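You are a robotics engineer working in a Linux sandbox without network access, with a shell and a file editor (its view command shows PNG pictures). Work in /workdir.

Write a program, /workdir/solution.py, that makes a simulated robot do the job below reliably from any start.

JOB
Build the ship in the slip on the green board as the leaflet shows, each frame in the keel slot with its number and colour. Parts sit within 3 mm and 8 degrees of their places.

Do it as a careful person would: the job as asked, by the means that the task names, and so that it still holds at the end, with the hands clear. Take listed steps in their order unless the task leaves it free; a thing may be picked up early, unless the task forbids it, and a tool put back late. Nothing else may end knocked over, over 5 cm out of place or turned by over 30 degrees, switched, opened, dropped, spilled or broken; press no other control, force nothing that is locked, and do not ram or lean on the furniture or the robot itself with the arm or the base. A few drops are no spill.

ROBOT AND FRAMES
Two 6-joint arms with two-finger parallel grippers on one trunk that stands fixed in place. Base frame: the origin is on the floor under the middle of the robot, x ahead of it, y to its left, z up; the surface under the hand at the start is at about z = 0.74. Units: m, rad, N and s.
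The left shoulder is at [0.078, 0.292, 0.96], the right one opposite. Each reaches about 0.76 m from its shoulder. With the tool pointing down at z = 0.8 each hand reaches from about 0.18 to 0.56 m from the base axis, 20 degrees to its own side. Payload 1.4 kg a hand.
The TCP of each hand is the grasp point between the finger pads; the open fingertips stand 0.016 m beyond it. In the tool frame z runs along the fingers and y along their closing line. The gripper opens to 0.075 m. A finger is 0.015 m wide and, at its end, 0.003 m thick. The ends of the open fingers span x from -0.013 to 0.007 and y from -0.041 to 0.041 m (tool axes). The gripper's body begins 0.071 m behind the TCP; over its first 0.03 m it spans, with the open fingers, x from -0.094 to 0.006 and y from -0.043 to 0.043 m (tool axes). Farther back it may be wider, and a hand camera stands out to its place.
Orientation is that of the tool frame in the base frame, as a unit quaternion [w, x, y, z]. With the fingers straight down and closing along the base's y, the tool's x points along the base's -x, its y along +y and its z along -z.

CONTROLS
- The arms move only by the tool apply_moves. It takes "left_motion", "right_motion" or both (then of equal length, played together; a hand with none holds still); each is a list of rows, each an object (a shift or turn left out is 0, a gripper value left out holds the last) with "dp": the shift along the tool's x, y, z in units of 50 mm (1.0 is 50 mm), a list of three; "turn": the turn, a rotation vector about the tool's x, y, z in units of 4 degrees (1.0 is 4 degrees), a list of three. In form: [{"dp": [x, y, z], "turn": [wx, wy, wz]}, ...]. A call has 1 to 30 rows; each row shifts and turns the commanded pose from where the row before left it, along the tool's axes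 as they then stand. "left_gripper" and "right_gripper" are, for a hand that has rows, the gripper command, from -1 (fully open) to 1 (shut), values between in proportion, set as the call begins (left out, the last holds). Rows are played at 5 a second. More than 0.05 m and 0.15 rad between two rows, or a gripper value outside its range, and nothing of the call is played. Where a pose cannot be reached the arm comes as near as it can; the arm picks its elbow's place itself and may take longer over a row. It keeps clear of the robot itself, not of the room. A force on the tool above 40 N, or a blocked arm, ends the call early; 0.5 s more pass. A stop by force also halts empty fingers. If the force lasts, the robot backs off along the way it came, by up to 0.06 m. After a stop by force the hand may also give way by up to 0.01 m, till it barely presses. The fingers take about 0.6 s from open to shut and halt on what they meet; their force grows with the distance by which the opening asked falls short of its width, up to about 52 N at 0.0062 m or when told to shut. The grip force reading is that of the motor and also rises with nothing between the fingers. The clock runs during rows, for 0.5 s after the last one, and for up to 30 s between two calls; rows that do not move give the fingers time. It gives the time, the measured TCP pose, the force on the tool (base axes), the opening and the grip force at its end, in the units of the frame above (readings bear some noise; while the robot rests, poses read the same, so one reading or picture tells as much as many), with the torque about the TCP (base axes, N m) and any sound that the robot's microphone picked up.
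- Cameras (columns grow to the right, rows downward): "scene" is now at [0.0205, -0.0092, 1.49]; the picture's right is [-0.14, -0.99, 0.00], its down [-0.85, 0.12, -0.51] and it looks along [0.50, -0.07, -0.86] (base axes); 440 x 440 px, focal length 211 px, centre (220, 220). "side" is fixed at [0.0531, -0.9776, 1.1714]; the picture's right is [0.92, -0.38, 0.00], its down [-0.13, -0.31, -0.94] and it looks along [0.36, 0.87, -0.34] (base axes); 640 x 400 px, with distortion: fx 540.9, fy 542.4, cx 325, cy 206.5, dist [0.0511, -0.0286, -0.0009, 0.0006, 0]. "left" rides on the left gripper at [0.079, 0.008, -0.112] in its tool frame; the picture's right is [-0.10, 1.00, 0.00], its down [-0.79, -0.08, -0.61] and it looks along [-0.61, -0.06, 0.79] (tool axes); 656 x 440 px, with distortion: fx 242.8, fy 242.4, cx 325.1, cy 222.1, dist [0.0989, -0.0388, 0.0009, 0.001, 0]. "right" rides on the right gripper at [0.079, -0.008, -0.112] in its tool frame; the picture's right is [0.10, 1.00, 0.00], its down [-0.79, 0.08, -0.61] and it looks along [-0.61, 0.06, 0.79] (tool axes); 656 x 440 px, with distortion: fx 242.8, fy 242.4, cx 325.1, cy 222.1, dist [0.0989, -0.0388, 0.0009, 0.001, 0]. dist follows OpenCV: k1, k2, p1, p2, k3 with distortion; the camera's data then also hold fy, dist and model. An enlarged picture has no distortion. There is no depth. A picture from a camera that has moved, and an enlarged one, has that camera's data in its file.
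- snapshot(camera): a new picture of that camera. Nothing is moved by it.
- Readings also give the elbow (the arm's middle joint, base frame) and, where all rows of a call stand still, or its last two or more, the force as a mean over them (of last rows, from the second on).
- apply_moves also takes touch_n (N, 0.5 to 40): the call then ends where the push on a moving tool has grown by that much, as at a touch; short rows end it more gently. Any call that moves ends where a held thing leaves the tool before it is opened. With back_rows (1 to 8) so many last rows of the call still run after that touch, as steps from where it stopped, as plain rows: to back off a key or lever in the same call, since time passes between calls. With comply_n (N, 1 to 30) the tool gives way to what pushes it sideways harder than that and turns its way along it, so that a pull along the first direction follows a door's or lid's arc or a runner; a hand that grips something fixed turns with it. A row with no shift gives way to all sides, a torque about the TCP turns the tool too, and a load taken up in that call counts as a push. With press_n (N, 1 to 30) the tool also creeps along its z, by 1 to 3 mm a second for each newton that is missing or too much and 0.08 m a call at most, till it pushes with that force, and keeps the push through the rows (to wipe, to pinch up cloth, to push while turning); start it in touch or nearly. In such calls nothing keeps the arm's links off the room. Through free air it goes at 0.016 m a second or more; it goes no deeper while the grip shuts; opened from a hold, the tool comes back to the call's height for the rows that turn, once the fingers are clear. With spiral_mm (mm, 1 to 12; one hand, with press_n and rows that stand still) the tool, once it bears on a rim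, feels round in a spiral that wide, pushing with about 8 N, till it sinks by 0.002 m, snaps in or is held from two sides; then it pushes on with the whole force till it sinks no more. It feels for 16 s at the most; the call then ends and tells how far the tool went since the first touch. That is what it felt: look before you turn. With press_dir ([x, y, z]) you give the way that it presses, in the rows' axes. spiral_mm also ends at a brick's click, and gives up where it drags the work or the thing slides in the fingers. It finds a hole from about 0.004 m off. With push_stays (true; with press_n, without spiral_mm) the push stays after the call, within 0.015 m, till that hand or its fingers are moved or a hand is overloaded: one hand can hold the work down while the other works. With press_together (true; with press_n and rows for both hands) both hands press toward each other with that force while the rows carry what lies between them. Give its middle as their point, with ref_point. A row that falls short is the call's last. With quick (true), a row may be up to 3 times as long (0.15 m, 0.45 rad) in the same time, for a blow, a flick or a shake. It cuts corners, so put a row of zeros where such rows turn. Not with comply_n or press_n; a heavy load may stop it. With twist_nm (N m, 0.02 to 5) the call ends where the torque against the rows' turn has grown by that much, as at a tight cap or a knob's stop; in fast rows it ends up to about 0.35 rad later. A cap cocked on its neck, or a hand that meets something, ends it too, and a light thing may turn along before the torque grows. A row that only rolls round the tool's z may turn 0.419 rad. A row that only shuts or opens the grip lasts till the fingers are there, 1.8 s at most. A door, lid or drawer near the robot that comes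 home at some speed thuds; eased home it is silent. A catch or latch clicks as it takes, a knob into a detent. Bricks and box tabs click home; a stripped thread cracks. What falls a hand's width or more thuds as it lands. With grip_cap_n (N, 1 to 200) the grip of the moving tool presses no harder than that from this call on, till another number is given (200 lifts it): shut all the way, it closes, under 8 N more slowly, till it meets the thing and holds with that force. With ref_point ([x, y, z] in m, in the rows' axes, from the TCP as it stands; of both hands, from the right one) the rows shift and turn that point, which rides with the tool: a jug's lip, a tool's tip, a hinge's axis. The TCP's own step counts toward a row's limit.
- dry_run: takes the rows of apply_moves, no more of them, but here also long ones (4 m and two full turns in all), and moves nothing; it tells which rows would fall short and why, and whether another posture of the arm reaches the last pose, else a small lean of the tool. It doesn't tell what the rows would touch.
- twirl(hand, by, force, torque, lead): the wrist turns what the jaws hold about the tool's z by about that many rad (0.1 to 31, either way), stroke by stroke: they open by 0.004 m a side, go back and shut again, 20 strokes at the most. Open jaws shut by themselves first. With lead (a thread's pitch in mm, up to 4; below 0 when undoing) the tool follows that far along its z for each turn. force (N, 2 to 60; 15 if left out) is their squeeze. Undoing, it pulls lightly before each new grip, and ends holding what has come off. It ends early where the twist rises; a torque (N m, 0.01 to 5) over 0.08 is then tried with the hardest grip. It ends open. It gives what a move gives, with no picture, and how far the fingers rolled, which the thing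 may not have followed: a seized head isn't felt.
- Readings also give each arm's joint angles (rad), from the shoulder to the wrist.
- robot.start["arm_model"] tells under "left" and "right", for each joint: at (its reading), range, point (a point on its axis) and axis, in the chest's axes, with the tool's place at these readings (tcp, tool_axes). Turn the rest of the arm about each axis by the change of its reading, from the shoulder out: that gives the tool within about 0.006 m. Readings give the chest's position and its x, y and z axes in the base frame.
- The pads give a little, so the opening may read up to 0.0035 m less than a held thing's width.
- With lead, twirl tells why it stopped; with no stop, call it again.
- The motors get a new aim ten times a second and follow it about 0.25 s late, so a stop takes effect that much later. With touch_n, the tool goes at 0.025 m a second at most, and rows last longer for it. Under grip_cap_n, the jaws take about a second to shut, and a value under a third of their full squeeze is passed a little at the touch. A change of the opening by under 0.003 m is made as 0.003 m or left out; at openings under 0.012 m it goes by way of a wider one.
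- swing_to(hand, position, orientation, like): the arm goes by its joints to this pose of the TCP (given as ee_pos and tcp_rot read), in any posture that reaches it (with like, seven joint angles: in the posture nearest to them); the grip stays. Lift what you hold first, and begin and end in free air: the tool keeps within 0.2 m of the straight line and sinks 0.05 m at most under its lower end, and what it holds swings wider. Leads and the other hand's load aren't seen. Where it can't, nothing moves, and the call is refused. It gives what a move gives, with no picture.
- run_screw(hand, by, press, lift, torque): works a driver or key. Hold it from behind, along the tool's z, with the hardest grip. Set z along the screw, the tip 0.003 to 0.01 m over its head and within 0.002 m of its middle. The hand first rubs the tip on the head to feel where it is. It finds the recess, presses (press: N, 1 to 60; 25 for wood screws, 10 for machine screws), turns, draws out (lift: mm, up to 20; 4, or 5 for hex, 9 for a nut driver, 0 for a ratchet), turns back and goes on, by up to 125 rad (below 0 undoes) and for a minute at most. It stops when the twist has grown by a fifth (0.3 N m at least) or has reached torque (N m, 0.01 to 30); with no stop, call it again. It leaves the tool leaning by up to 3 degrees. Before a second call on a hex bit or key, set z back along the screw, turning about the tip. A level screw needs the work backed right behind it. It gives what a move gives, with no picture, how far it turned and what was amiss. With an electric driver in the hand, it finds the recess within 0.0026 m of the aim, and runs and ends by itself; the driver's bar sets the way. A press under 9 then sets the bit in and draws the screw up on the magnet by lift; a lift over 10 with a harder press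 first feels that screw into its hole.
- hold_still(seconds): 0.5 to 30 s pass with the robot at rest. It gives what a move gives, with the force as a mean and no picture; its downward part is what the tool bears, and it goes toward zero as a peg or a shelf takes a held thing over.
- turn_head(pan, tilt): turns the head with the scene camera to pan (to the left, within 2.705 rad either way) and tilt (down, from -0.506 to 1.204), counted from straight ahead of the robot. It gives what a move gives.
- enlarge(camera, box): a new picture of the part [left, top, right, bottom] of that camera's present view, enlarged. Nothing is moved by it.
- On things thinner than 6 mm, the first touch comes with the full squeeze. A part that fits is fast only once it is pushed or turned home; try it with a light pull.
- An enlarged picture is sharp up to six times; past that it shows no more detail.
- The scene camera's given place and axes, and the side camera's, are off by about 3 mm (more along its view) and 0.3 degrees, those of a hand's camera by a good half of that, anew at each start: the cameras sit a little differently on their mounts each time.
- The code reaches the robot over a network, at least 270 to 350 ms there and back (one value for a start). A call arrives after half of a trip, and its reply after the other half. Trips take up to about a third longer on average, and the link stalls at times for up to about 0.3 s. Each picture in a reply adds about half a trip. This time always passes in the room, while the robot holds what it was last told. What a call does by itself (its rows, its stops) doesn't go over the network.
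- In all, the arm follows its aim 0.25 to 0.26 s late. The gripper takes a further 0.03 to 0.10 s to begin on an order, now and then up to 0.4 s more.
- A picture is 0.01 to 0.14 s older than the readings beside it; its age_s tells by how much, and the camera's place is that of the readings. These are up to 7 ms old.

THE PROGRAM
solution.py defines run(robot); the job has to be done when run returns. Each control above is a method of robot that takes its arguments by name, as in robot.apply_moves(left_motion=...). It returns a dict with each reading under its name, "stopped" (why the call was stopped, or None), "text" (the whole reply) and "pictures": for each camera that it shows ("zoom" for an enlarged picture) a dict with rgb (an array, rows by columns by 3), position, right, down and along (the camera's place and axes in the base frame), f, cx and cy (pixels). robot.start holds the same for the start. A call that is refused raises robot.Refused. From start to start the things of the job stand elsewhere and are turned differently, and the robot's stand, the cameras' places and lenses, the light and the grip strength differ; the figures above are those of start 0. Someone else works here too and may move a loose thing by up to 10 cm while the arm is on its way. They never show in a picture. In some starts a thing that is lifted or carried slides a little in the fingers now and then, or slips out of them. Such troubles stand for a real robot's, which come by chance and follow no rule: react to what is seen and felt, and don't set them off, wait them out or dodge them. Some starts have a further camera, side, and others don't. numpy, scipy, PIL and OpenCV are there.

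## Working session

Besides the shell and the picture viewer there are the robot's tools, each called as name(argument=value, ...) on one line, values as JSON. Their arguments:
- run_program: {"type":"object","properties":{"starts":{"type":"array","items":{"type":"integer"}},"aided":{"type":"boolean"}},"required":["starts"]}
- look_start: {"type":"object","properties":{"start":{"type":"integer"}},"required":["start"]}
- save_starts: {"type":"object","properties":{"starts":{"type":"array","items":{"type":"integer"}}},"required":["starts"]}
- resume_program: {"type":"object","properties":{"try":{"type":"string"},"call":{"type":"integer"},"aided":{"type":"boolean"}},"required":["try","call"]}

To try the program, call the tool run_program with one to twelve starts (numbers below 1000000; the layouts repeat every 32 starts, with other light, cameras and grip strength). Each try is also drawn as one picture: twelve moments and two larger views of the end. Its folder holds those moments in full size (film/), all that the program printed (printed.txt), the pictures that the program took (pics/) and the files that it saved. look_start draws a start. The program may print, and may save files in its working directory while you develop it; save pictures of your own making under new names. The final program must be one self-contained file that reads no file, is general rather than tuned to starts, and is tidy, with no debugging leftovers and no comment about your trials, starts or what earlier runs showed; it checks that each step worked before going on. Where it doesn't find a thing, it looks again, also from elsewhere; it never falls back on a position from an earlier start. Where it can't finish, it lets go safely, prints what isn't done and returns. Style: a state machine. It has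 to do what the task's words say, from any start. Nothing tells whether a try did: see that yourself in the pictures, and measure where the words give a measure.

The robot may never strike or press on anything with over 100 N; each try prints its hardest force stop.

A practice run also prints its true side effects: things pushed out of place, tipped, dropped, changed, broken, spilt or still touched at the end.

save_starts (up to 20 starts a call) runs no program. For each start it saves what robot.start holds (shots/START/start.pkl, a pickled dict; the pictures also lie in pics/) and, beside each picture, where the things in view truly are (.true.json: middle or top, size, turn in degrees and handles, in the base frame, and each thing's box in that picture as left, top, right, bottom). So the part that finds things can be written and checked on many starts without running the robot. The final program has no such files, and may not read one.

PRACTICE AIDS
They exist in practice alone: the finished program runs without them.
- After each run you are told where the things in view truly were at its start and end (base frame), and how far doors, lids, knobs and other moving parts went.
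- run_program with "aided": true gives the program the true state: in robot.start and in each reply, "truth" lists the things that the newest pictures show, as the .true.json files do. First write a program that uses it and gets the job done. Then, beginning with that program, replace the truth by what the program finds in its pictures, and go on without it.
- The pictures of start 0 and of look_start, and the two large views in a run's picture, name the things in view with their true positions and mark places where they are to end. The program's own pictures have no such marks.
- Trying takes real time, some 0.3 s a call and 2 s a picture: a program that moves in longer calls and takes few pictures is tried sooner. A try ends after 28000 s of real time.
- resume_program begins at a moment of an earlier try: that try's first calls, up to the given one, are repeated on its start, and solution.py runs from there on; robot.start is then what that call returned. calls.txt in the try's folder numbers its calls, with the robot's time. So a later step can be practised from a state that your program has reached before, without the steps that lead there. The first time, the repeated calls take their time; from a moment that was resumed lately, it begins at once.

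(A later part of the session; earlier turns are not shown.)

```bash
cd /workdir && wc -l src/*.py && cat src/10_base.py src/20_shape.py src/30_kit.py
```

```text
   113 src/10_base.py
   148 src/20_shape.py
   288 src/30_kit.py
   331 src/40_vision.py
   245 src/50_arm.py
   115 src/55_room.py
   111 src/60_find.py
   133 src/65_bench.py
   154 src/70_plan.py
   395 src/80_build.py
  2033 total
import copy
import itertools
from collections import namedtuple

import cv2
import numpy as np
from numpy.linalg import inv, norm
from scipy.spatial.transform import Rotation

MM = 0.001
DEG = np.pi / 180
HANDS = ("left", "right")
RNG = np.random.default_rng(0)


class Trouble(Exception):
    """A step that did not work out and may be tried again."""


# ----------------------------------------------------------------------------- geometry
# Poses are 4 x 4 matrices. Most of these helpers also take stacks of their arguments.

def skew(v):
    return np.cross(np.eye(3), np.asarray(v, float)[..., None, :])


def rot(vector):
    k, angle = skew(vector), norm(vector, axis=-1)[..., None, None]
    return np.eye(3) + np.sinc(angle / np.pi) * k + 0.5 * np.sinc(angle / (2 * np.pi)) ** 2 * k @ k


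def rot_vector(matrix):
    return Rotation.from_matrix(matrix).as_rotvec()


def pose(place=(0, 0, 0), turn=np.eye(3)):
    out = np.zeros(np.broadcast_shapes(np.shape(place)[:-1], turn.shape[:-2]) + (4, 4))
    out[..., :3, :3], out[..., :3, 3], out[..., 3, 3] = turn, place, 1
    return out


def flat_pose(x, y, z, yaw=0.0):
    return pose((x, y, z), rot((0, 0, yaw)))


def apply(T, points):
    shift = T[:3, 3] if T.ndim == 2 else T[..., None, :3, 3]
    return np.asarray(points) @ np.swapaxes(T[..., :3, :3], -1, -2) + shift


def shifted(T, shift):
    return pose(shift) @ T


def raised(T, height):
    return shifted(T, np.multiply.outer(height, (0, 0, 1)))


def turned_about(point, vector):
    return pose(point, rot(vector)) @ pose(-np.asarray(point))


def moving_ends(ends, shifts):
    """The motion that shifts two points by about so much each."""
    span = ends[..., 1, :] - ends[..., 0, :]
    turn = np.cross(span, shifts[1] - shifts[0]) / (np.sum(span ** 2, -1, keepdims=True) + 1e-9)
    return shifted(turned_about(ends[..., 0, :], turn), shifts[0])


def twist_pose(twist):
    return pose(twist[..., :3], rot(twist[..., 3:]))


def pose_twist(T):
    return np.concatenate([T[..., :3, 3], rot_vector(T[..., :3, :3])], -1)


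def pose_gap(A, B):
    """Distance and angle between two poses."""
    twist = pose_twist(inv(A) @ B)
    return norm(twist[..., :3], axis=-1), norm(twist[..., 3:], axis=-1)


def blend(A, B, shares):
    return A @ twist_pose(np.multiply.outer(shares, pose_twist(inv(A) @ B)))


def square_up(matrix):
    u, _, vt = np.linalg.svd(matrix)
    return u @ vt


def unit(v):
    return v / (norm(v, axis=-1, keepdims=True) + 1e-12)


def yaw_of(T):
    return np.arctan2(T[1, 0], T[0, 0])


def tilt_of(T):
    return np.arccos(np.clip(T[2, 2], -1, 1))


def tool_turn(yaw, lean):
    """Tool axes for fingers that point down, lean forward by `lean`, and are then turned by `yaw`."""
    return rot((0, 0, yaw)) @ rot((0, -lean, 0)) @ np.diag([-1.0, 1.0, -1.0])


def thinned(points, spacing):
    return points[np.unique(np.rint(points / spacing), axis=0, return_index=True)[1]]



# ----------------------------------------------------------------------------- shapes

class Shape:
    """A coloured polygon model, given in mm, with the edges that a picture can show."""

    def __init__(self):
        self.loops, self.normals, self.colours = [], [], []
        self.edge_rows = []
        self.lines = np.zeros((0, 2, 3))

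    def face(self, loops, normal, colour):
        self.loops.append([np.asarray(loop, float) * MM for loop in loops])
        self.normals.append(unit(np.asarray(normal, float)))
        self.colours.append(colour)

    def edge(self, a, b, normal_a, normal_b, painted=False):
        """A blunt edge between faces of one colour shows only where it is the outline."""
        blunt = not painted and np.dot(unit(normal_a), unit(normal_b)) > 0.85
        self.edge_rows.append(np.r_[a * MM, b * MM, normal_a, normal_b, blunt])

    def prism(self, outline, axis, low, high, colour, holes=()):
        """An outline with holes, in the other two axes, drawn out along `axis`."""
        across = [k for k in range(3) if k != axis]
        along = np.eye(3)[axis]
        rings = []
        for index, ring in enumerate([outline, *holes]):
            ring = np.asarray(ring, float)
            nxt = np.roll(ring, -1, 0)
            if (np.sum(ring[:, 0] * nxt[:, 1] - ring[:, 1] * nxt[:, 0]) > 0) != (index == 0):
                ring = ring[::-1]
            step = unit(np.roll(ring, -1, 0) - ring)
            points, normals = np.zeros((2, len(ring), 3))
            points[:, across] = ring
            normals[:, across] = np.c_[step[:, 1], -step[:, 0]]
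            rings.append(points)
            for k, normal in enumerate(normals):
                a, b = points[k], points[(k + 1) % len(ring)]
                quad = [a + low * along, b + low * along, b + high * along, a + high * along]
                self.face([quad], normal, colour)
                self.edge(quad[0], quad[1], normal, -along)
                self.edge(quad[3], quad[2], normal, along)
                self.edge(quad[0], quad[3], normal, normals[k - 1])
        self.face([ring + low * along for ring in rings], -along, colour)
        self.face([ring + high * along for ring in rings], along, colour)
        return self

    def box(self, xs, ys, zs, colour):
        return self.prism(list(zip(np.take(xs, [0, 1, 1, 0]), np.take(ys, [0, 0, 1, 1]))), 2, *zs, colour)

    def loft(self, rings, colour):
        """A body through a row of convex rings that have equally many corners."""
        rings = np.asarray(rings, float)
        centres = rings.mean(1)
        ahead = np.roll(rings, -1, 1)
        normals = unit(np.cross(ahead[1:] - rings[:-1], rings[1:] - ahead[:-1]))
        normals *= np.sign(np.sum(normals * (rings[:-1] - centres[:-1, None]), 2, keepdims=True))
        caps = unit(centres[[0, -1]] - centres[[1, -2]]) * (0, 0, 1)
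        for ring, cap in zip(rings[[0, -1]], caps):
            self.face([ring], cap, colour)
        for j, k in np.ndindex(normals.shape[:2]):
            self.face([[rings[j, k], ahead[j, k], ahead[j + 1, k], rings[j + 1, k]]], normals[j, k], colour)
            self.edge(rings[j, k], rings[j + 1, k], normals[j, k], normals[j, k - 1])
            self.edge(rings[j, k], ahead[j, k], normals[j, k], normals[j - 1, k] if j else caps[0])
        return self

    def lathe(self, profile, colours, centre=(0, 0), sides=24):
        """An upright round body; the (radius, height) profile runs outward, up, and inward."""
        profile = np.asarray(profile, float)
        if not isinstance(colours, list):
            colours = [colours] * (len(profile) - 1)
        angles = np.arange(sides + 1) * 2 * np.pi / sides
        middles = angles[:-1] + np.pi / sides
        rings = [np.c_[centre[0] + r * np.cos(angles), centre[1] + r * np.sin(angles), np.full(sides + 1, z)]
                 for r, z in profile]
        normals = [np.c_[dz * np.cos(middles), dz * np.sin(middles), np.full(sides, -dr)]
                   for dr, dz in unit(np.diff(profile, axis=0))]
        for j, colour in enumerate(colours):
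            low, high, normal = rings[j], rings[j + 1], normals[j]
            level = profile[j, 1] == profile[j + 1, 1]
            if level:
                self.face([rings[i][:-1] for i in (j, j + 1) if profile[i, 0] > 0], normal[0], colour)
            for k in range(sides):
                if not level:
                    self.face([[low[k], low[k + 1], high[k + 1], high[k]]], normal[k], colour)
                    self.edge(low[k], high[k], normal[k], normal[k - 1])
                if profile[j, 0] > 0:
                    self.edge(low[k], low[k + 1], normal[k], normals[j - 1][k], colour != colours[j - 1])
        return self

    def done(self):
        self.points = np.vstack([loop for face in self.loops for loop in face])
        sizes = [[len(loop) for loop in face] for face in self.loops]
        self.first = np.cumsum([0] + [sum(size) for size in sizes])
        self.cuts = [np.cumsum(size)[:-1] for size in sizes]
        self.normals = np.array(self.normals)
        self.colours = np.array(self.colours, float)
        self.edges = np.array(self.edge_rows)
        self.low, self.high = self.points.min(0), self.points.max(0)
        self.corners = np.array(list(itertools.product(*zip(self.low, self.high))))
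        self.middle = (self.low + self.high) / 2
        return self

    def surface(self, spacing):
        """Points spread evenly over the faces, and the face of each."""
        points, faces = [], []
        for index, (loops, normal) in enumerate(zip(self.loops, self.normals)):
            along = unit(loops[0][1] - loops[0][0])
            axes = np.array([along, np.cross(normal, along)])
            flat = [((loop - loops[0][0]) @ axes.T / spacing).astype(np.float32) for loop in loops]
            ranges = [np.arange(low + RNG.random(), high) for low, high in zip(flat[0].min(0), flat[0].max(0))]
            for spot in itertools.product(*ranges):
                if sum(cv2.pointPolygonTest(ring, spot, False) > 0 for ring in flat) % 2:
                    points.append(loops[0][0] + spacing * np.array(spot) @ axes)
                    faces.append(index)
        return np.array(points), np.array(faces)

    def skin(self, spacing):
        """Points on the edges and faces, for telling whether the shape would touch something."""
        beads = [np.linspace(edge[:3], edge[3:6], 2 + int(norm(edge[3:6] - edge[:3]) / spacing)) for edge in self.edges]
        return thinned(np.vstack(beads + [self.surface(1.5 * spacing)[0]]), 0.7 * spacing)


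class Node:
    """A pose in the base frame, or one that rides on a parent node."""

    def __init__(self, local, parent=None):
        self.local, self.parent = local, parent

    @property
    def pose(self):
        return self.local if self.parent is None else self.parent.pose @ self.local

    def hang_on(self, parent):
        self.put(self.pose, parent)

    def put(self, T, parent):
        self.local, self.parent = T if parent is None else inv(parent.pose) @ T, parent

    def rides_on(self, node):
        return self is node or (self.parent is not None and self.parent.rides_on(node))


class Body(Node):
    def __init__(self, shape, local, parent=None):
        super().__init__(local, parent)
        self.shape = shape

# ----------------------------------------------------------------------------- the kit
# Sizes are in mm. Every part has the axes that it has in the finished ship: x across it,
# y towards the stern, z up. The board's origin lies on its top, under the middle of the slip.

GREEN, BENCH, RUBBER, STEEL = (68, 122, 92), (200, 165, 112), (58, 58, 60), (75, 75, 75)
PLY, BLOCK, BEECH = (214, 186, 140), (190, 160, 115), (196, 146, 98)
PLANK, WALNUT, SPAR = (168, 130, 86), (122, 88, 68), (165, 115, 72)
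ROOF, WHITE, HOOP = (135, 100, 78), (215, 215, 210), (45, 40, 35)
BRASS, DULL_BRASS, UNKNOWN = (215, 175, 55), (135, 120, 25), (0, 0, 0)
BANDS = {1: (185, 50, 50), 2: (235, 125, 45), 3: (240, 205, 65), 4: (70, 160, 75), 5: (55, 150, 160),
         6: (55, 85, 175), 7: (125, 68, 160), 8: (232, 140, 185), 9: (55, 55, 58)}
FRAME_WIDTH = {1: 58, 2: 71, 3: 80, 4: 86, 5: 90, 6: 83, 7: 75, 8: 64, 9: 46}
FRAME_FULLNESS = {1: 0, 2: 0.15, 3: 0.42, 4: 0.68, 5: 1, 6: 0.91, 7: 0.66, 8: 0.43, 9: 0.35}
BOARD_X, BOARD_Y, BOARD_THICK = (-205, 125), (-430, 430), 5
RACKS = [(-100, 262 + 46 * k) for k in range(4)] + [(40, 216 + 46 * k) for k in range(5)]
KEEL_STAND, KEEL_BLOCKS = (-140, 5), [(-140, -77.5), (-140, 87.5)]
MAST_STANDS = [(15, -192), (85, -192)]
GROOVE_FLOOR, KEEL_TOP, DECK_LEVEL, DECK_TOP = 14, 61.3, 61.8, 4


def rectangle(half_x, half_y, y=0):
    return [(-half_x, y - half_y), (half_x, y - half_y), (half_x, y + half_y), (-half_x, y + half_y)]


def mirrored(half):
    return half + [(-a, b) for a, b in half[::-1]]


def slot_y(number):
    return 150 - 30 * number


def board_shape():
    shape = Shape().box(BOARD_X, BOARD_Y, (-BOARD_THICK, 0), GREEN)
    dot = 860 / 1024                                    # the grid is printed on a raster this fine
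    ys = (np.floor((np.arange(-400, 401, 20) + 430) / dot) + 0.5) * dot - 430
    shape.lines = MM * np.array([[(x, -400, 0), (x, 400, 0)] for x in range(-190, 111, 20)] +
                                [[(-190, y, 0), (110, y, 0)] for y in ys])
    return shape.done()


def bench_shape():
    """The bench's top, with a patch of no known colour where the leaflet stands."""
    shape = Shape().box((-235, 500), (-1000, 1000), (-40, -BOARD_THICK), BENCH)
    return shape.box((140, 500), (-280, 280), (-BOARD_THICK, 0.5 - BOARD_THICK), UNKNOWN).done()


def slip_shape():
    shape = Shape().prism(rectangle(41.4, 149.5), 2, 0, 5, RUBBER).prism(rectangle(40, 148), 2, 5, 13.1, BEECH)
    return shape.prism(rectangle(11.5, 138.9), 2, 13.1, 27.7, BEECH, [rectangle(2.65, 130.4)]).done()


def stands_shape():
    shape = Shape()
    for sides in (np.array([2.9, 7.9]), np.array([-7.9, -2.9])):
        for x, y in RACKS:
            shape.box((x - 22, x + 22), y + sides, (0, 10), BLOCK)
        for x, y in KEEL_BLOCKS:
            shape.box(x + sides, (y - 17.5, y + 17.5), (0, 10), BLOCK)
    for centre in MAST_STANDS:
        shape.prism(np.add(rectangle(9.5, 9.5), centre), 2, 0, 10, PLY, [np.add(rectangle(4.5, 4.5), centre)])
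    return shape.done()


def keel_shape():
    top = KEEL_TOP
    cuts = [(slot_y(n), [(4, top), (2.8, top - 2), (2.8, 37.8)]) for n in BANDS]
    cuts += [(y, [(4.8, top), (4.8, 68.2), (3.7, 70.2)]) for y in (135, 15, -15, -135)]
    outline = [(-130, 2), (-128.5, 0), (128.5, 0), (130, 2), (130, 13), (134, 36.5), (154, 45.5), (160, top)]
    for y, half in sorted(cuts, reverse=True):
        outline += [(y + a, z) for a, z in mirrored(half)]
    outline += [(-160, top), (-160, 68), (-191, 76), (-191, 71.5), (-165, 64), (-156, 42), (-145, 24), (-130, 15)]
    shape = Shape().prism(outline, 0, -2.5, 2.5, PLY)
    for n, colour in BANDS.items():
        shape.box((-2.6, 2.6), (slot_y(n) - 5, slot_y(n) + 5), (26.7, 37.7), colour)
    return shape.done()


def frame_shape(number):
    w, fullness = FRAME_WIDTH[number] / 2, FRAME_FULLNESS[number]
    lean = np.array([(0.427 * w, 1.48), (0.688 * w, 8.99), (0.859 * w, 18.13), (0.964 * w, 28.1), (w, 38.2)])
    full = np.array([(0.601 * w, 1.34), (0.794 * w, 6.23), (0.911 * w, 14.63), (0.978 * w, 25.64), (w, 37.8)])
    half = [(2.75, 22.3), (2.75, 2), (3.9, 0), *(lean + fullness * (full - lean)),
            (w, 56), (w - 2.7, 56), (w - 3.4, 54), (w - 3.4, 46)]
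    shape = Shape().prism(mirrored(half), 1, -2.52, 2.52, PLY)
    return shape.box((-13, 13), (-2.62, 2.62), (40.1, 46.2), BANDS[number]).done()


def deck_shape(side, holes, hatch_y, hatch_half, socket_y, rings):
    shape = Shape().prism(mirrored(side), 2, 0, DECK_TOP, PLANK, [rectangle(2.76, 5.3, y) for y in holes])
    shape.prism(rectangle(18.45, hatch_half + 3.05, hatch_y), 2, DECK_TOP, 12.9, WALNUT,
                [rectangle(15.4, hatch_half, hatch_y)])
    for centre, inner, outer, top in [((0, socket_y), 4.25, 7.46, 19.9)] + rings:
        shape.lathe([(outer, DECK_TOP), (outer, top), (inner, top), (inner, DECK_TOP)], WALNUT, centre)
    return shape.done()


def fore_deck_shape():
    side = [(39, 74), (35.4, 45), (31.5, 15), (26, -15), (17, -45), (5.7, -76.5)]
    return deck_shape(side, (60, -60), 29, 15.4, -7, [((0, -37), 8.95, 10.9, 8.9)])


def aft_deck_shape():
    side = [(16.7, 78.5), (23.8, 41), (29.6, 11), (34, -19), (37.1, -49), (39, -78)]
    return deck_shape(side, (56, -64), 7, 23.4, -39, [((x, -53), 6.9, 8.85, 8.9) for x in (-25, 25)])


def block(levels):
    """Rings for a lofted block, from rows of its half width, half length and height."""
    return [[(x, y, z) for x, y in rectangle(half_x, half_y)] for half_x, half_y, z in levels]


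def house_shape():
    shape = Shape().loft(block([(14.1, 22, 0), (15.1, 23, 1), (15.1, 23, 26)]), WHITE)
    return shape.loft(block([(16.1, 24, 26), (17.1, 25, 27), (17.1, 25, 28), (16.1, 24, 29)]), ROOF).done()


def grating_shape():
    shape = Shape().loft(block([(14.1, 14.1, 0), (15.1, 15.1, 1), (15.1, 15.1, 20.9)]), WALNUT)
    for centre in itertools.product((-9, -3, 3, 9), repeat=2):
        shape.prism(np.add(rectangle(1.85, 1.85), centre), 2, 20.9, 21, HOOP)
    return shape.done()


def cask_shape():
    lower = [(0, 0), (5.68, 0), (6.22, 1), (6.7, 5.05), (6.8, 6.25)]
    profile = lower + [(7.23, 10)] + [(r, 20 - z) for r, z in lower[::-1]]
    return Shape().lathe(profile, [SPAR] * 3 + [HOOP, SPAR, SPAR, HOOP, SPAR, SPAR, BEECH]).done()


def capstan_shape():
    profile = [(0, 0), (7.4, 0), (8.33, 1), (8.33, 5.7), (6.74, 9), (6.16, 14.9), (8.57, 17), (8.57, 19.85), (0, 22)]
    return Shape().lathe(profile, [DULL_BRASS] * 7 + [BRASS]).done()


def mast_shape():
    profile = [(0, 0), (2.94, 0), (3.87, 1.5), (4, 95.4), (9.08, 98.8), (9.08, 100.8), (2.69, 100.8), (2.11, 137.8),
               (2.77, 139.2), (1.96, 141), (0, 141)]
    return Shape().lathe(profile, [SPAR] * 3 + [WALNUT] * 3 + [SPAR] * 4).done()


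def finger_shape(side):
    """A finger in the tool's axes, with the hand shut; it lies on the `side` (1 or -1) of the closing line."""
    sections = [(15.8, -4.5, 6, 0, 1.4), (13.5, -7, 6.5, 0, 2.05), (-2, -17, 6.5, 0, 4.8), (-11.5, -25, 6.5, 0, 6.45),
                (-20, -33, 6.5, 1, 10), (-40, -62, 6.5, 2.3, 18.4), (-48, -90, 6.5, 2.8, 22), (-62, -90, 6.5, 3, 26)]
    rings = [[(x, side * y, z) for x, y in ((x0, y0), (x1, y0), (x1, y1), (x0, y1))] for z, x0, x1, y0, y1 in sections]
    return Shape().loft(rings, STEEL).done()


def palm_shape():
    """The gripper behind its fingers, with the camera on its rod, in the tool's axes."""
    shape = Shape().box((-94, 6), (-48, 48), (-86, -62), STEEL).box((-96, -72), (-14, 14), (-108, -86), STEEL)
    shape.lathe([(0, -195), (30, -195), (30, -86), (0, -86)], STEEL, (-44, 0), 10)
    return shape.box((-15, 68), (-10, 10), (-126, -118), STEEL).box((66, 100), (-21, 21), (-138, -104), STEEL).done()


def shelf_shape():
    """The beam that carries the robot's arms, in the base frame."""
    return Shape().box((-140, 164), (-437, 437), (818, 860), RUBBER).done()


# How each kind of part is handled, in mm and degrees.
#   spots    points in the part where the pads may close on it
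#   widths   the part's width between the pads, for each direction of the tool in which it may be taken
#   lean     the tool's best lean
#   turns    how many turns about its z leave the part looking the same
#   ends     the y of the two ends that have to find their way in, or 0 for a short part
#   gates    heights of the leading and the trailing end over the seat, from clear of it to home
#   caught   the height under which the seat guides the part by itself
#   play     shifts and turns by which it can move in its seat
#   falls    turns about x and y that lay it on a side, each with its width along that axis where it is then taken
#   catches  points at which the fingertips can take it when it lies on a side
#   stands   where on the board it is kept, if it has a stand
Kind = namedtuple("Kind", "spots widths lean turns ends gates caught play falls catches stands", defaults=[{}, (), ()])
ALL_ROUND, HOME = dict.fromkeys(range(0, 360, 15), 15), (-2, -2)
KEEL = Kind([(0, y, 49) for y in (0, -15, 15, -45, 45)], {90: 5, 270: 5}, 5, 1, (-128, 128),
            [(19, 32), (6, 19), (3, 5), HOME], 8, (0.2, 0.4, 0.2, 0.05, 1, 0.05),
            {(0, 90): 9.6, (0, -90): 9.6}, [(0, y, z) for z in (67.5, 69.5, 71.5) for y in (-15, 15)], [KEEL_STAND])
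DECK_WAY = [(12.5, 21), (3.5, 12.5), (1.5, 3), HOME], 6, (0.3, 0.4, 0.3, 0.1, 1, 0.2)
AFT_DECK = Kind([(0, -39, 16.5)], ALL_ROUND, 10, 1, (-64, 56), *DECK_WAY)
FORE_DECK = Kind([(0, -7, 16.5)], ALL_ROUND, 10, 1, (-60, 60), *DECK_WAY)
BOX_WAY = [(12.5, 12.5), (3.5, 3.5), HOME], 6, (0.3, 0.3, 0.3, 0.3, 0.3, 1)
HOUSE = Kind([(0, 0, 23)], {0: 50, 90: 34}, 10, 2, (0, 0), *BOX_WAY, {(86, 0): 34, (0, 86): 50}, [(0, 0, 20)])
GRATING = Kind([(0, 0, 20)], {0: 30}, 5, 4, (0, 0), *BOX_WAY, {(90, 0): 30}, [(0, 0, 16)])
PEG_WAY = [(8.5, 8.5), (0, 0), HOME], 2.5, (0.4, 0.4, 0.3, 1, 1, 0)
CASK = Kind([(0, 0, 16.5)], {0: 14}, 10, 24, (0, 0), *PEG_WAY, {(90, 0): 14}, [(0, 0, 11), (0, 0, 13)])
CAPSTAN = Kind([(0, 0, 17)], {0: 17}, 10, 24, (0, 0), *PEG_WAY, {(90, 0): 17}, [(0, 0, 17)])
MAST = Kind([(0, 0, 116)], {0: 5}, 10, 24, (0, 0), [(19.5, 19.5), (10.5, 10.5), HOME], 11, (0.3, 0.3, 0.3, 1, 1, 0),
            {(87.2, 0): 5}, [(0, 0, 114)], MAST_STANDS)
LEANS, LOW_LEANS = np.arange(-42, 61, 7), (-32, -26, -12, 0, 15, 30, 37, 43, 48)
PAD = np.array([-1, 0, 9]) * MM                          # the middle of the pads, in the tool's axes
FINGERTIP = finger_shape(1).points * (1, 0, 1)


def frame_kind(number):
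    w = FRAME_WIDTH[number] / 2
    spots = [(side * x, 0, 40) for x in (14, 17, 20, 23) for side in (-1, 1) if x < w - 4]
    horns = [(side * (w - 1.7), 0, z) for z in (52.5, 54.5, 56.5) for side in (-1, 1)]
    return Kind(spots, {0: 5, 180: 5}, 25, 1, (0, 0), [(50, 50), (34, 34), (17, 17), HOME], 16,
                (0.3, 0.3, 0.3, 1, 1, 3), {(90, 0): 3.4, (-90, 0): 3.4}, horns, RACKS)


class Part(Body):
    """A part of the kit. It is to end at `seat` on its `host`."""

    def __init__(self, name, kind, shape, host, seat):
        super().__init__(shape, pose())
        self.name, self.kind, self.host = name, kind, host
        self.seat = pose(np.array(seat) * MM)
        self.seated, self.failures = False, 0
        self.astray = False                 # it was dropped or moved, and may lie anyhow on top of other things
        self.merit = 0                      # how well the pictures bear out where it is thought to be
        self.unsearched = []                # spots on the board where a hand's camera is still to look for it
        self.skin = shape.skin(0.006)
        self.surface, self.faces = shape.surface(norm(shape.high - shape.low) / 28)
        self.round, self.long, self.is_frame = kind.turns > 4, any(kind.ends), kind.stands is RACKS
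        self.size = norm((shape.high - shape.low)[:2])
        self.falls = np.array([(0, 0, 0)] + [(*fall, 0) for fall in kind.falls]) * DEG
        self.rests = self.resting(self.falls)
        self.spins = pose(turn=rot(np.outer(np.arange(kind.turns) * 2 * np.pi / kind.turns, (0, 0, 1))))
        grips, self.widths, self.dislikes, self.grip_rests = map(np.array, zip(*self.standing_grips(), *self.low_grips()))
        self.grips = self.spins[:, None] @ grips        # for each grip, all the twins that the part's symmetry gives

    def resting(self, turns):
        """Poses on a level floor, for the part turned by so much."""
        tipped, shape = rot(turns), self.shape
        lowest = (shape.points @ tipped[:, 2].T).min(0)
        return pose(-(tipped @ shape.middle) * (1, 1, 0) - np.outer(lowest, (0, 0, 1)), tipped)

    def standing_grips(self):
        """Yields the grips for the upright part: the tool's pose, the width, how bad it is, and the rest it is for."""
        spots = np.array(self.kind.spots) * MM
        for spot, (yaw, width), lean in itertools.product(spots, self.kind.widths.items(), LEANS):
            dislike = ((lean - self.kind.lean) / 20) ** 2 + norm(spot - spots[0]) / 0.03
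            yield pose(spot, tool_turn(yaw * DEG, lean * DEG)) @ pose(-PAD), width * MM, dislike, 0

    def low_grips(self):
        """The same for the part on a side: the fingers close along the axis of its fall, with their tips low."""
        catches = np.reshape(self.kind.catches, (-1, 3)) * MM
        for rest, (fall, width) in enumerate(self.kind.falls.items(), 1):
            yaws = np.arctan2(fall[1], fall[0]) + np.array([-0.5, 0.5]) * np.pi
            for catch, yaw, lean, lift in itertools.product(catches, yaws, LOW_LEANS, (0, 0.0015)):
                turn = tool_turn(yaw, lean * DEG)
                tips = FINGERTIP @ turn.T
                tip = np.r_[tips[tips[:, 2] < tips[:, 2].min() + 0.0005, :2].mean(0), tips[:, 2].min()]
                x, y, z = apply(self.rests[rest], catch)
                grip = inv(self.rests[rest]) @ pose((x, y, max(z - 0.006, 0.0013) + lift) - tip, turn)
                yield grip, width * MM, 5 + 1500 * (catch[2] - catches[0, 2]) + 4500 * lift, rest

    @property
    def found(self):
        return bool(self.merit > 0)

    @property
    def rest(self):
        """Which of its rests the part is nearest to; 0 is upright."""
        return np.argmax((self.rests[:, None] @ self.spins)[..., 2, :3].dot(self.pose[2, :3]).max(1))

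    def leeway(self, shift, turn, pivot, axes=np.eye(3)):
        """Like the plain leeway, but without the spin of a round part, which no picture shows."""
        return leeway(shift, turn, pivot, axes) * np.r_[1, 1, 1, 1, 1, not self.round][:, None]

    def play(self):
        play = np.array(self.kind.play)
        return leeway(play[:3] * MM, play[3:] * DEG)

    def ends(self, grips):
        """The leading and the trailing end for each grip: the end on the camera's side leads."""
        ends = np.outer(self.kind.ends, (0, MM, 0))
        return np.where(grips[..., 1:2, :1] < 0, ends, ends[::-1])


def kit(slip):
    """All parts, in the leaflet's order."""
    keel = Part("keel", KEEL, keel_shape(), slip, (0, 0, GROOVE_FLOOR))
    frames = [Part(f"frame {n}", frame_kind(n), frame_shape(n), keel, (0, slot_y(n), 15.7)) for n in BANDS]
    aft = Part("aft deck", AFT_DECK, aft_deck_shape(), keel, (0, 79, DECK_LEVEL))
    fore = Part("fore deck", FORE_DECK, fore_deck_shape(), keel, (0, -75, DECK_LEVEL))
    return [keel, *frames, aft, fore,
            Part("deckhouse", HOUSE, house_shape(), aft, (0, 7, DECK_TOP)),
            Part("grating", GRATING, grating_shape(), fore, (0, 29, DECK_TOP)),
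            Part("far cask", CASK, cask_shape(), aft, (25, -53, DECK_TOP)),
            Part("near cask", CASK, cask_shape(), aft, (-25, -53, DECK_TOP)),
            Part("capstan", CAPSTAN, capstan_shape(), fore, (0, -37, DECK_TOP)),
            Part("aft mast", MAST, mast_shape(), aft, (0, -39, DECK_TOP)),
            Part("fore mast", MAST, mast_shape(), fore, (0, -7, DECK_TOP))]
```

```bash
cd /workdir && cat src/80_build.py | head -520
```

```text
# ----------------------------------------------------------------------------- the state machine

class Builder:
    """Builds the ship. Each state is a method that does one step, checks it, and returns the next state."""
    MOST_FAILURES = 5

    def __init__(self, robot):
        self.robot = robot
        self.bench = Workbench(robot)
        self.arms = [Arm(robot, hand) for hand in HANDS]
        self.arm = self.part = self.plan = None
        self.anchor = None                  # the held part's pose in the hand; None while the hand is empty
        self.aim = np.zeros((2, 3))         # how far beside their places the held part's two ends are aimed
        self.fetched = []                   # parts that were brought into reach ahead of their turn
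        self.mishaps = 0

    def run(self):
        state = self.prepare
        while state:
            try:
                state = state()
            except (Trouble, self.robot.Refused) as trouble:
                print(f"{state.__name__}: {trouble}")
                self.mishaps += 1
                state = self.recover if self.mishaps < 60 else None
        missing = [part.name for part in self.bench.parts if not part.seated]
        print("Not done: " + ", ".join(missing) if missing else "The ship is built.")

    # --- states

    def prepare(self):
        for arm in self.arms:
            arm.swing(arm.park_pose())
            arm.set_fingers(Arm.FULL_OPENING)
            arm.parked = True
        return self.survey

    def survey(self):
        self.park(self.arms)
        self.bench.survey(self.bench.overview())
        return self.choose

    def choose(self):
        waiting = [part for part in self.bench.parts if not part.seated]
        if not waiting or waiting[0].failures >= self.MOST_FAILURES:
            return self.finish
        early = hemmed_in(self.bench, self.arms) if len(waiting) == len(self.bench.parts) else None
        early = None if early in self.fetched else early
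        self.part = early or waiting[0]
        if self.part.merit < SURE and self.part.unsearched:
            return self.comb
        if not self.part.found:
            return self.seek
        self.plan = make_plan(self.bench, self.arms, self.part, aside=bool(early))
        self.take(self.plan.arm)
        return self.approach if self.arm.calibrated else self.calibrate

    def calibrate(self):
        """Learns from a few looks at the board where the hand and its camera truly are."""
        arm, bench = self.arm, self.bench
        for x, y, z, yaw, lean in [(0.3, 0.14, 0.96, 0, 5), (0.32, 0.2, 0.92, -50, 5), (0.34, 0.02, 0.92, 35, 20)]:
            y = arm.side * y + 0.5 * bench.board.pose[1, 3]
            self.go(arm, pose((x, y, z), tool_turn(arm.side * yaw * DEG, lean * DEG)), Arm.FULL_OPENING)
            view, bodies = arm.view(), bench.bodies() + arm.fingers
            if not arm.calibrated:
                match_colours(view, bodies, arm.tool, arm.doubt())
            free = {arm.tool: leeway(0.004, 1 * DEG), arm.camera: leeway(0.0015, 0)}
            fit = Fit([view], bodies, bench.landmarks + arm.fingers, free, [0.01, 0.004, 0.002, 0.001], 60)
            if fit.support(bench.landmarks)[0] > 0.42:
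                arm.trust(fit.covariance(arm.tool))
                arm.calibrated = True
            else:
                fit.undo()
        if not arm.calibrated:
            raise Trouble(f"the {arm.hand} camera does not make out the board")
        return self.choose

    def approach(self):
        """Goes to just over the part and finds it in the hand's camera."""
        part, plan = self.part, self.plan
        self.go(self.arm, self.hover(), plan.width + SPARE)
        before = part.pose
        if not self.look_at_loose(0.003):
            return self.seek
        part.merit = max(part.merit, SURE)
        return self.grasp if pose_gap(before, part.pose)[0] < 0.008 else self.choose

    def grasp(self):
        arm, part, plan = self.arm, self.part, self.plan
        arm.lower(part.pose @ plan.grip)
        if not self.look_at_loose(0.0015):
            arm.lift(0.045)
            return self.seek
        goal = raised(part.pose @ plan.grip, -0.0015 * bool(part.rest))
        if pose_gap(arm.tool.pose, goal)[0] > 0.002:
            arm.lower(goal)
        if pose_gap(arm.tool.pose, goal)[0] > 0.005:
            raise Trouble(f"the fingers do not get down to the {part.name}")
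        arm.set_fingers(0)
        if not self.holds():
            raise Trouble(f"the fingers shut to {arm.width / MM:.1f} mm on the {part.name}")
        part.hang_on(arm.tool)
        self.anchor = part.local = squeezed(part, plan.grip)
        self.aim = np.zeros((2, 3))
        if self.depth() > 0:
            self.look_at_load(slack=1)
            return self.work_in
        arm.lift(0.035)
        self.look_at_load(slack=1, with_place=False)
        return self.carry

    def carry(self):
        self.aim = np.zeros((2, 3))
        self.go(self.arm, raised(self.tool_at(self.plan.place.gates[0]), 0.012))
        self.look_at_load(slack=1)
        return self.line_up

    def line_up(self):
        """Brings the part to just over its place."""
        gate = self.plan.place.gates[0]
        self.aim[:] = self.bias()
        for attempt in range(8):
            self.arm.lower(self.tool_at(gate))
            self.look_at_load()
            if norm((self.gaps() - self.aim)[:, :2], axis=1).max() < 0.001 + 0.0003 * attempt:
                return self.work_in
        raise Trouble(f"the {self.part.name} cannot be lined up")

    def work_in(self):
        """Lowers the part from gate to gate. Where it lands on a rim, it is lifted a little and aimed anew.

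        Once its place has caught it, lifting could pull the ship apart: it is only pushed, and then let go.
        """
        arm, gates = self.arm, self.plan.place.gates
        allowed = np.array(gates[1:]) * MM + 0.003 + 0.0012 * self.part.long
        level = pushes = hops = 0
        for _ in range(40):
            gaps = self.gaps()
            across = norm(gaps[:, :2], axis=1).max()
            before, level = level, 1 + (gaps[:, 2] < allowed).all(1).sum()
            if across > 0.007:
                break
            if level == len(gates) or (self.caught() and level <= before and pushes >= 2):
                return self.release
            if level > before:
                pushes = hops = 0
                arm.glide(self.pressed(level, 0, gaps), Arm.CREEP)
            elif self.caught() or (level == before and not pushes and across < 0.0012):
                pushes += 1
                arm.glide(self.pressed(level, pushes, gaps), Arm.CREEP)
            else:
                pushes, hops = 0, hops + 1
                groping = RNG.normal(0, np.clip(hops - 3, 0, 5) * 0.00015, 3)
                change = 0.7 * (self.aim - self.bias()) - 0.4 * gaps + groping
                self.aim = self.bias() + np.clip(change, -0.002, 0.002) * (1, 1, 0)
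                top = raised(self.tool_at(gates[level - 1]), 0.010 if level == 1 else 0.004)
                arm.descend(top, self.tool_at(gates[level]))
            self.look_at_load()
        raise Trouble(f"the {self.part.name} does not go in")

    def release(self):
        arm, part, place = self.arm, self.part, self.plan.place
        arm.play(arm.eased())
        arm.set_fingers(self.plan.width + SPARE)
        part.hang_on(place.host)
        self.anchor, part.astray = None, False
        arm.lift(self.hover()[2, 3] - arm.tool.pose[2, 3] + 0.005)
        return self.check

    def check(self):
        """Looks whether the part is where it was meant to be put."""
        part, place = self.part, self.plan.place
        part.local = place.local
        if not self.look_at_loose(0.0015):
            return self.seek
        if place.host is part.host:
            middle = pose(part.shape.middle)
            shift, turn = pose_gap(part.local @ middle, place.local @ middle)
            if shift > 0.0035 or turn > 7 * DEG:
                raise Trouble(f"the {part.name} sits {shift / MM:.1f} mm and {turn / DEG:.1f} degrees off")
            part.local, part.seated = part.local if part.is_frame else part.seat, True
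        elif part is not next(part for part in self.bench.parts if not part.seated):
            self.fetched.append(part)
        return self.choose

    def seek(self):
        """Starts the search for a part that is not where it was thought to be."""
        part = self.part
        part.hang_on(self.bench.board)
        part.merit, part.astray, part.failures = 0, True, part.failures + 1
        return self.survey

    def comb(self):
        """Looks for the part with a hand's camera, at the next of the spots where it may be."""
        bench, part = self.bench, self.part
        arm, T = viewpoint(bench, self.arms, part.unsearched[0])
        if arm:
            self.take(arm)
            if not arm.calibrated:
                return self.calibrate
        spot = part.unsearched.pop(0)
        if arm:
            self.go(arm, T, Arm.FULL_OPENING)
            corners = np.c_[spot + bench.PATCH * [(1, 1), (1, -1), (-1, 1), (-1, -1)], np.zeros(4)]
            view = arm.view(apply(bench.board.pose, corners))
            self.look([view], {})
            bench.find(part, view, (spot, bench.PATCH), arm.fingers)
        return self.choose

    def recover(self):
        """Brings the arm back under control after a step that went wrong."""
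        part, arm = self.part, self.arm
        if arm is None:
            return self.prepare
        part.failures += 1
        if self.anchor is not None and self.holds():
            if self.caught():
                return self.release
            arm.lift(max(self.depth(), 0) + 0.017)
            if part.failures > self.MOST_FAILURES + 2:
                return self.let_go
            return self.carry if part.failures % 2 and part.failures < self.MOST_FAILURES else self.set_down
        dropped, self.anchor = self.anchor is not None, None
        if not arm.parked:
            arm.set_fingers(max(arm.width, self.plan.width + SPARE if self.plan else 0))
            arm.lift(0.035)
        return self.seek if dropped else self.choose

    def set_down(self):
        """Gives up this grip: the part is put on the board, to be taken anew."""
        self.plan = self.plan._replace(place=resting_place(self.bench, self.arm, self.part))
        return self.carry

    def let_go(self):
        """The last resort: lowers the part until it is about to touch something, and opens the hand."""
        arm, part = self.arm, self.part
        skin, drops = np.vstack([arm.skin(arm.width), apply(part.local, part.skin)]), np.arange(0, 0.3, 0.002)
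        room = self.bench.relief(but=part).clearance(apply(raised(arm.tool.pose, -drops), skin))
        arm.glide(raised(arm.tool.pose, -drops[np.argmax(room < 0)]), 2 * Arm.CREEP)
        part.hang_on(self.bench.board)
        self.anchor = None
        arm.set_fingers(self.plan.width + SPARE)
        arm.lift(0.045)
        return self.finish

    def finish(self):
        self.park(self.arms)

    # --- moving

    def go(self, arm, T, opening=None):
        """Takes a clear way to a pose, with whatever the hand holds."""
        held = self.part if self.anchor is not None and arm is self.arm else None
        skin = arm.skin(max(arm.width, opening or 0))
        if held:
            skin = np.vstack([skin, apply(held.local, held.skin)])
        goal = arm.linkage.solve(T[None])[0][0]
        if pose_gap(arm.linkage.true_pose(goal), T)[0] > 0.01:
            raise Trouble(f"the {arm.hand} arm cannot reach that far")
        arm.travel(find_path(arm, goal, skin, self.bench.relief(but=held)), 0.7 if held else 1, opening)

    def park(self, arms):
        for arm in arms:
            if not arm.parked:
                self.go(arm, arm.park_pose())
                arm.parked = True

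    def take(self, arm):
        """Makes this the working arm, and gets the other out of its way."""
        self.park([other for other in self.arms if other is not arm])
        self.arm = arm

    def hover(self):
        """The tool's pose straight over its grip on the part, with the fingertips clear of the part."""
        T = self.part.pose @ self.plan.grip
        top = apply(self.part.pose, self.part.skin)[:, 2].max()
        return raised(T, top + 0.015 - apply(T, (0, 0, 0.016))[2])

    def ends(self):
        """The part's leading and trailing end as they are to lie, in the axes of its host."""
        return apply(self.plan.place.local, self.part.ends(self.plan.grip))

    def gaps(self):
        """How far the two ends are from there."""
        return apply(inv(self.plan.place.host.pose) @ self.part.pose, self.part.ends(self.plan.grip)) - self.ends()

    def depth(self):
        """How far the part is below its first gate, if it is over its place."""
        gaps = self.gaps()
        return self.plan.place.gates[0][0] * MM - gaps[:, 2].min() if norm(gaps[:, :2], axis=1).max() < 0.012 else -1

    def caught(self):
        return self.depth() > 0 and self.gaps()[:, 2].max() < self.plan.place.caught * MM

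    def bias(self):
        """A part that touches down is shoved outward by the yielding arm, so it is aimed a little inward."""
        return 0.001 * self.arm.inward() @ self.plan.place.host.pose[:3, :3] * (1, 1, 0)

    def tool_at(self, gate):
        """The tool's pose that holds the part over its place, with its two ends at the gate's heights."""
        place, shifts = self.plan.place, self.aim + np.outer(gate, (0, 0, MM))
        return place.host.pose @ moving_ends(self.ends(), shifts) @ place.local @ inv(self.part.local)

    def pressed(self, level, pushes, gaps):
        """The tool's aim for pressing the part through a gate. It slants inward, or the part would wedge itself."""
        gates = np.array(self.plan.place.gates) * MM
        lead = min(0.2 * np.min(gates[level - 1] - gates[level]), 0.003) * (level == len(gates) - 1)
        down = max(0.002 + 0.003 * pushes - np.max(gaps[:, 2] - gates[level]), 0)
        return shifted(self.tool_at(gates[level] / MM), (lead + min(0.002 * pushes, 0.005 - lead)) * self.arm.inward() - (0, 0, down))

    def holds(self):
        return max(self.plan.width - 0.007, 0.0008) < self.arm.width < self.plan.width + 0.003

    # --- looking

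    def look(self, views, subjects, reach=0.0):
        """Fits the tool, and the subjects within their leeway, to the hand's view and any further ones.

        After a long move, or if the view shows too little that stands still, the hand's whole picture is added.
        """
        bench, arm = self.bench, self.arm
        steady = bench.landmarks + [part for part in bench.parts if part.seated]
        watched = steady + [part for part in subjects if part not in steady]
        free = {view.camera: leeway(0.0005, 0.03 * DEG) for view in views if view.camera is not arm.camera}
        free[bench.slip] = leeway((0.0005, 0.0005, 0), (0, 0, 0.15 * DEG))
        for host in (part for part in bench.parts if part.seated and part in (bench.parts[0], self.part.host)):
            host.local, free[host] = host.seat, host.play()
        for wide in (False, True)[arm.fresh:]:
            reaches = [max(reach, 0.008 if wide else 0.004), 0.003, 0.0015]
            doubt = arm.doubt() * (2 if wide and not arm.fresh else 1)
            own = views[:1] + ([arm.view()] if wide else [])
            fit = Fit(own + views[1:], bench.bodies() + arm.fingers, watched, {arm.tool: doubt, **free, **subjects}, reaches, 40)
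            support, count = fit.support(steady, own)
            if support > 0.45 and support * count > 40:
                arm.trust(fit.covariance(arm.tool))
                return fit
            fit.undo()
        raise Trouble(f"the {arm.hand} camera does not make out the board")

    def look_at_loose(self, shift):
        """Whether the part is seen where it should be; its pose is set by what is seen."""
        part = self.part
        turn = np.clip(1.5 * shift / part.size, 1 * DEG, 5 * DEG)
        if part.parent is self.bench.board:
            basis = self.bench.resting_leeway(part, shift, turn)
        else:
            basis = part.leeway(shift, turn, part.shape.middle)
        points = np.vstack([apply(part.pose, part.skin), apply(self.arm.tool.pose, (0, 0, 0.016))])
        views = [self.arm.view(points)]
        return self.look(views, {part: basis}, 4 * shift).support([part], views)[0] > 0.35

    def look_at_load(self, slack=0, with_place=True):
        """Measures how the part lies in the hand and, if asked, where its place is.

        With slack, or if it is not seen where it was, it may have slid in the fingers. A long part swivels
        between the pads, which the head's camera sees better than the hand's.
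        """
        arm, part, place = self.arm, self.part, self.plan.place
        if not self.holds():
            raise Trouble(f"the {part.name} has left the hand")
        points = apply(part.pose, part.skin)
        if with_place:
            points = np.vstack([points, apply(place.host.pose @ place.local, part.skin)])
        views = [arm.view(points)] + ([self.bench.head_view(points)] if part.long else [])
        hand, results = inv(self.anchor), []
        shift, turn = np.array([0.6, 0.25, 0.6]) * MM, np.array([0.4, 1 + part.long, 0.6]) * DEG
        for scale in (1 + slack, 8):
            part.local = self.anchor
            basis = part.leeway(scale * shift, scale * turn, apply(hand, PAD), hand[:3, :3])
            fit = self.look(views, {part: basis}, scale * 0.002 + 0.004 * part.long)
            support, count = fit.support([part], views[:1])
            moved = np.abs(fit.x[fit.spans[part]]).max() * scale > 2 - part.long
            results.append((support - 0.06 * len(results), part.local, moved or slack))
            if support > 0.5 and not slack:
                break
        support, part.local, moved = max(results, key=lambda result: result[0])
        if support < 0.25 and count > 20:
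            part.local = self.anchor
            raise Trouble(f"the {part.name} is not seen in the hand")
        if moved:
            self.anchor = part.local


def squeezed(part, grip):
    """The part's pose in the hand once the fingers have shut and brought it between them."""
    spot, line = apply(grip, PAD), grip[:3, 1]
    if part.round or part.kind.widths is ALL_ROUND:
        line = unit(part.local[1, :3] * (1, 1, 0))
    T = turned_about(apply(part.local, spot), np.cross(part.local[:3, :3] @ line, (0, 1, 0))) @ part.local
    return shifted(T, (0, -apply(T, spot)[1], 0))


def run(robot):
    Builder(robot).run()
```

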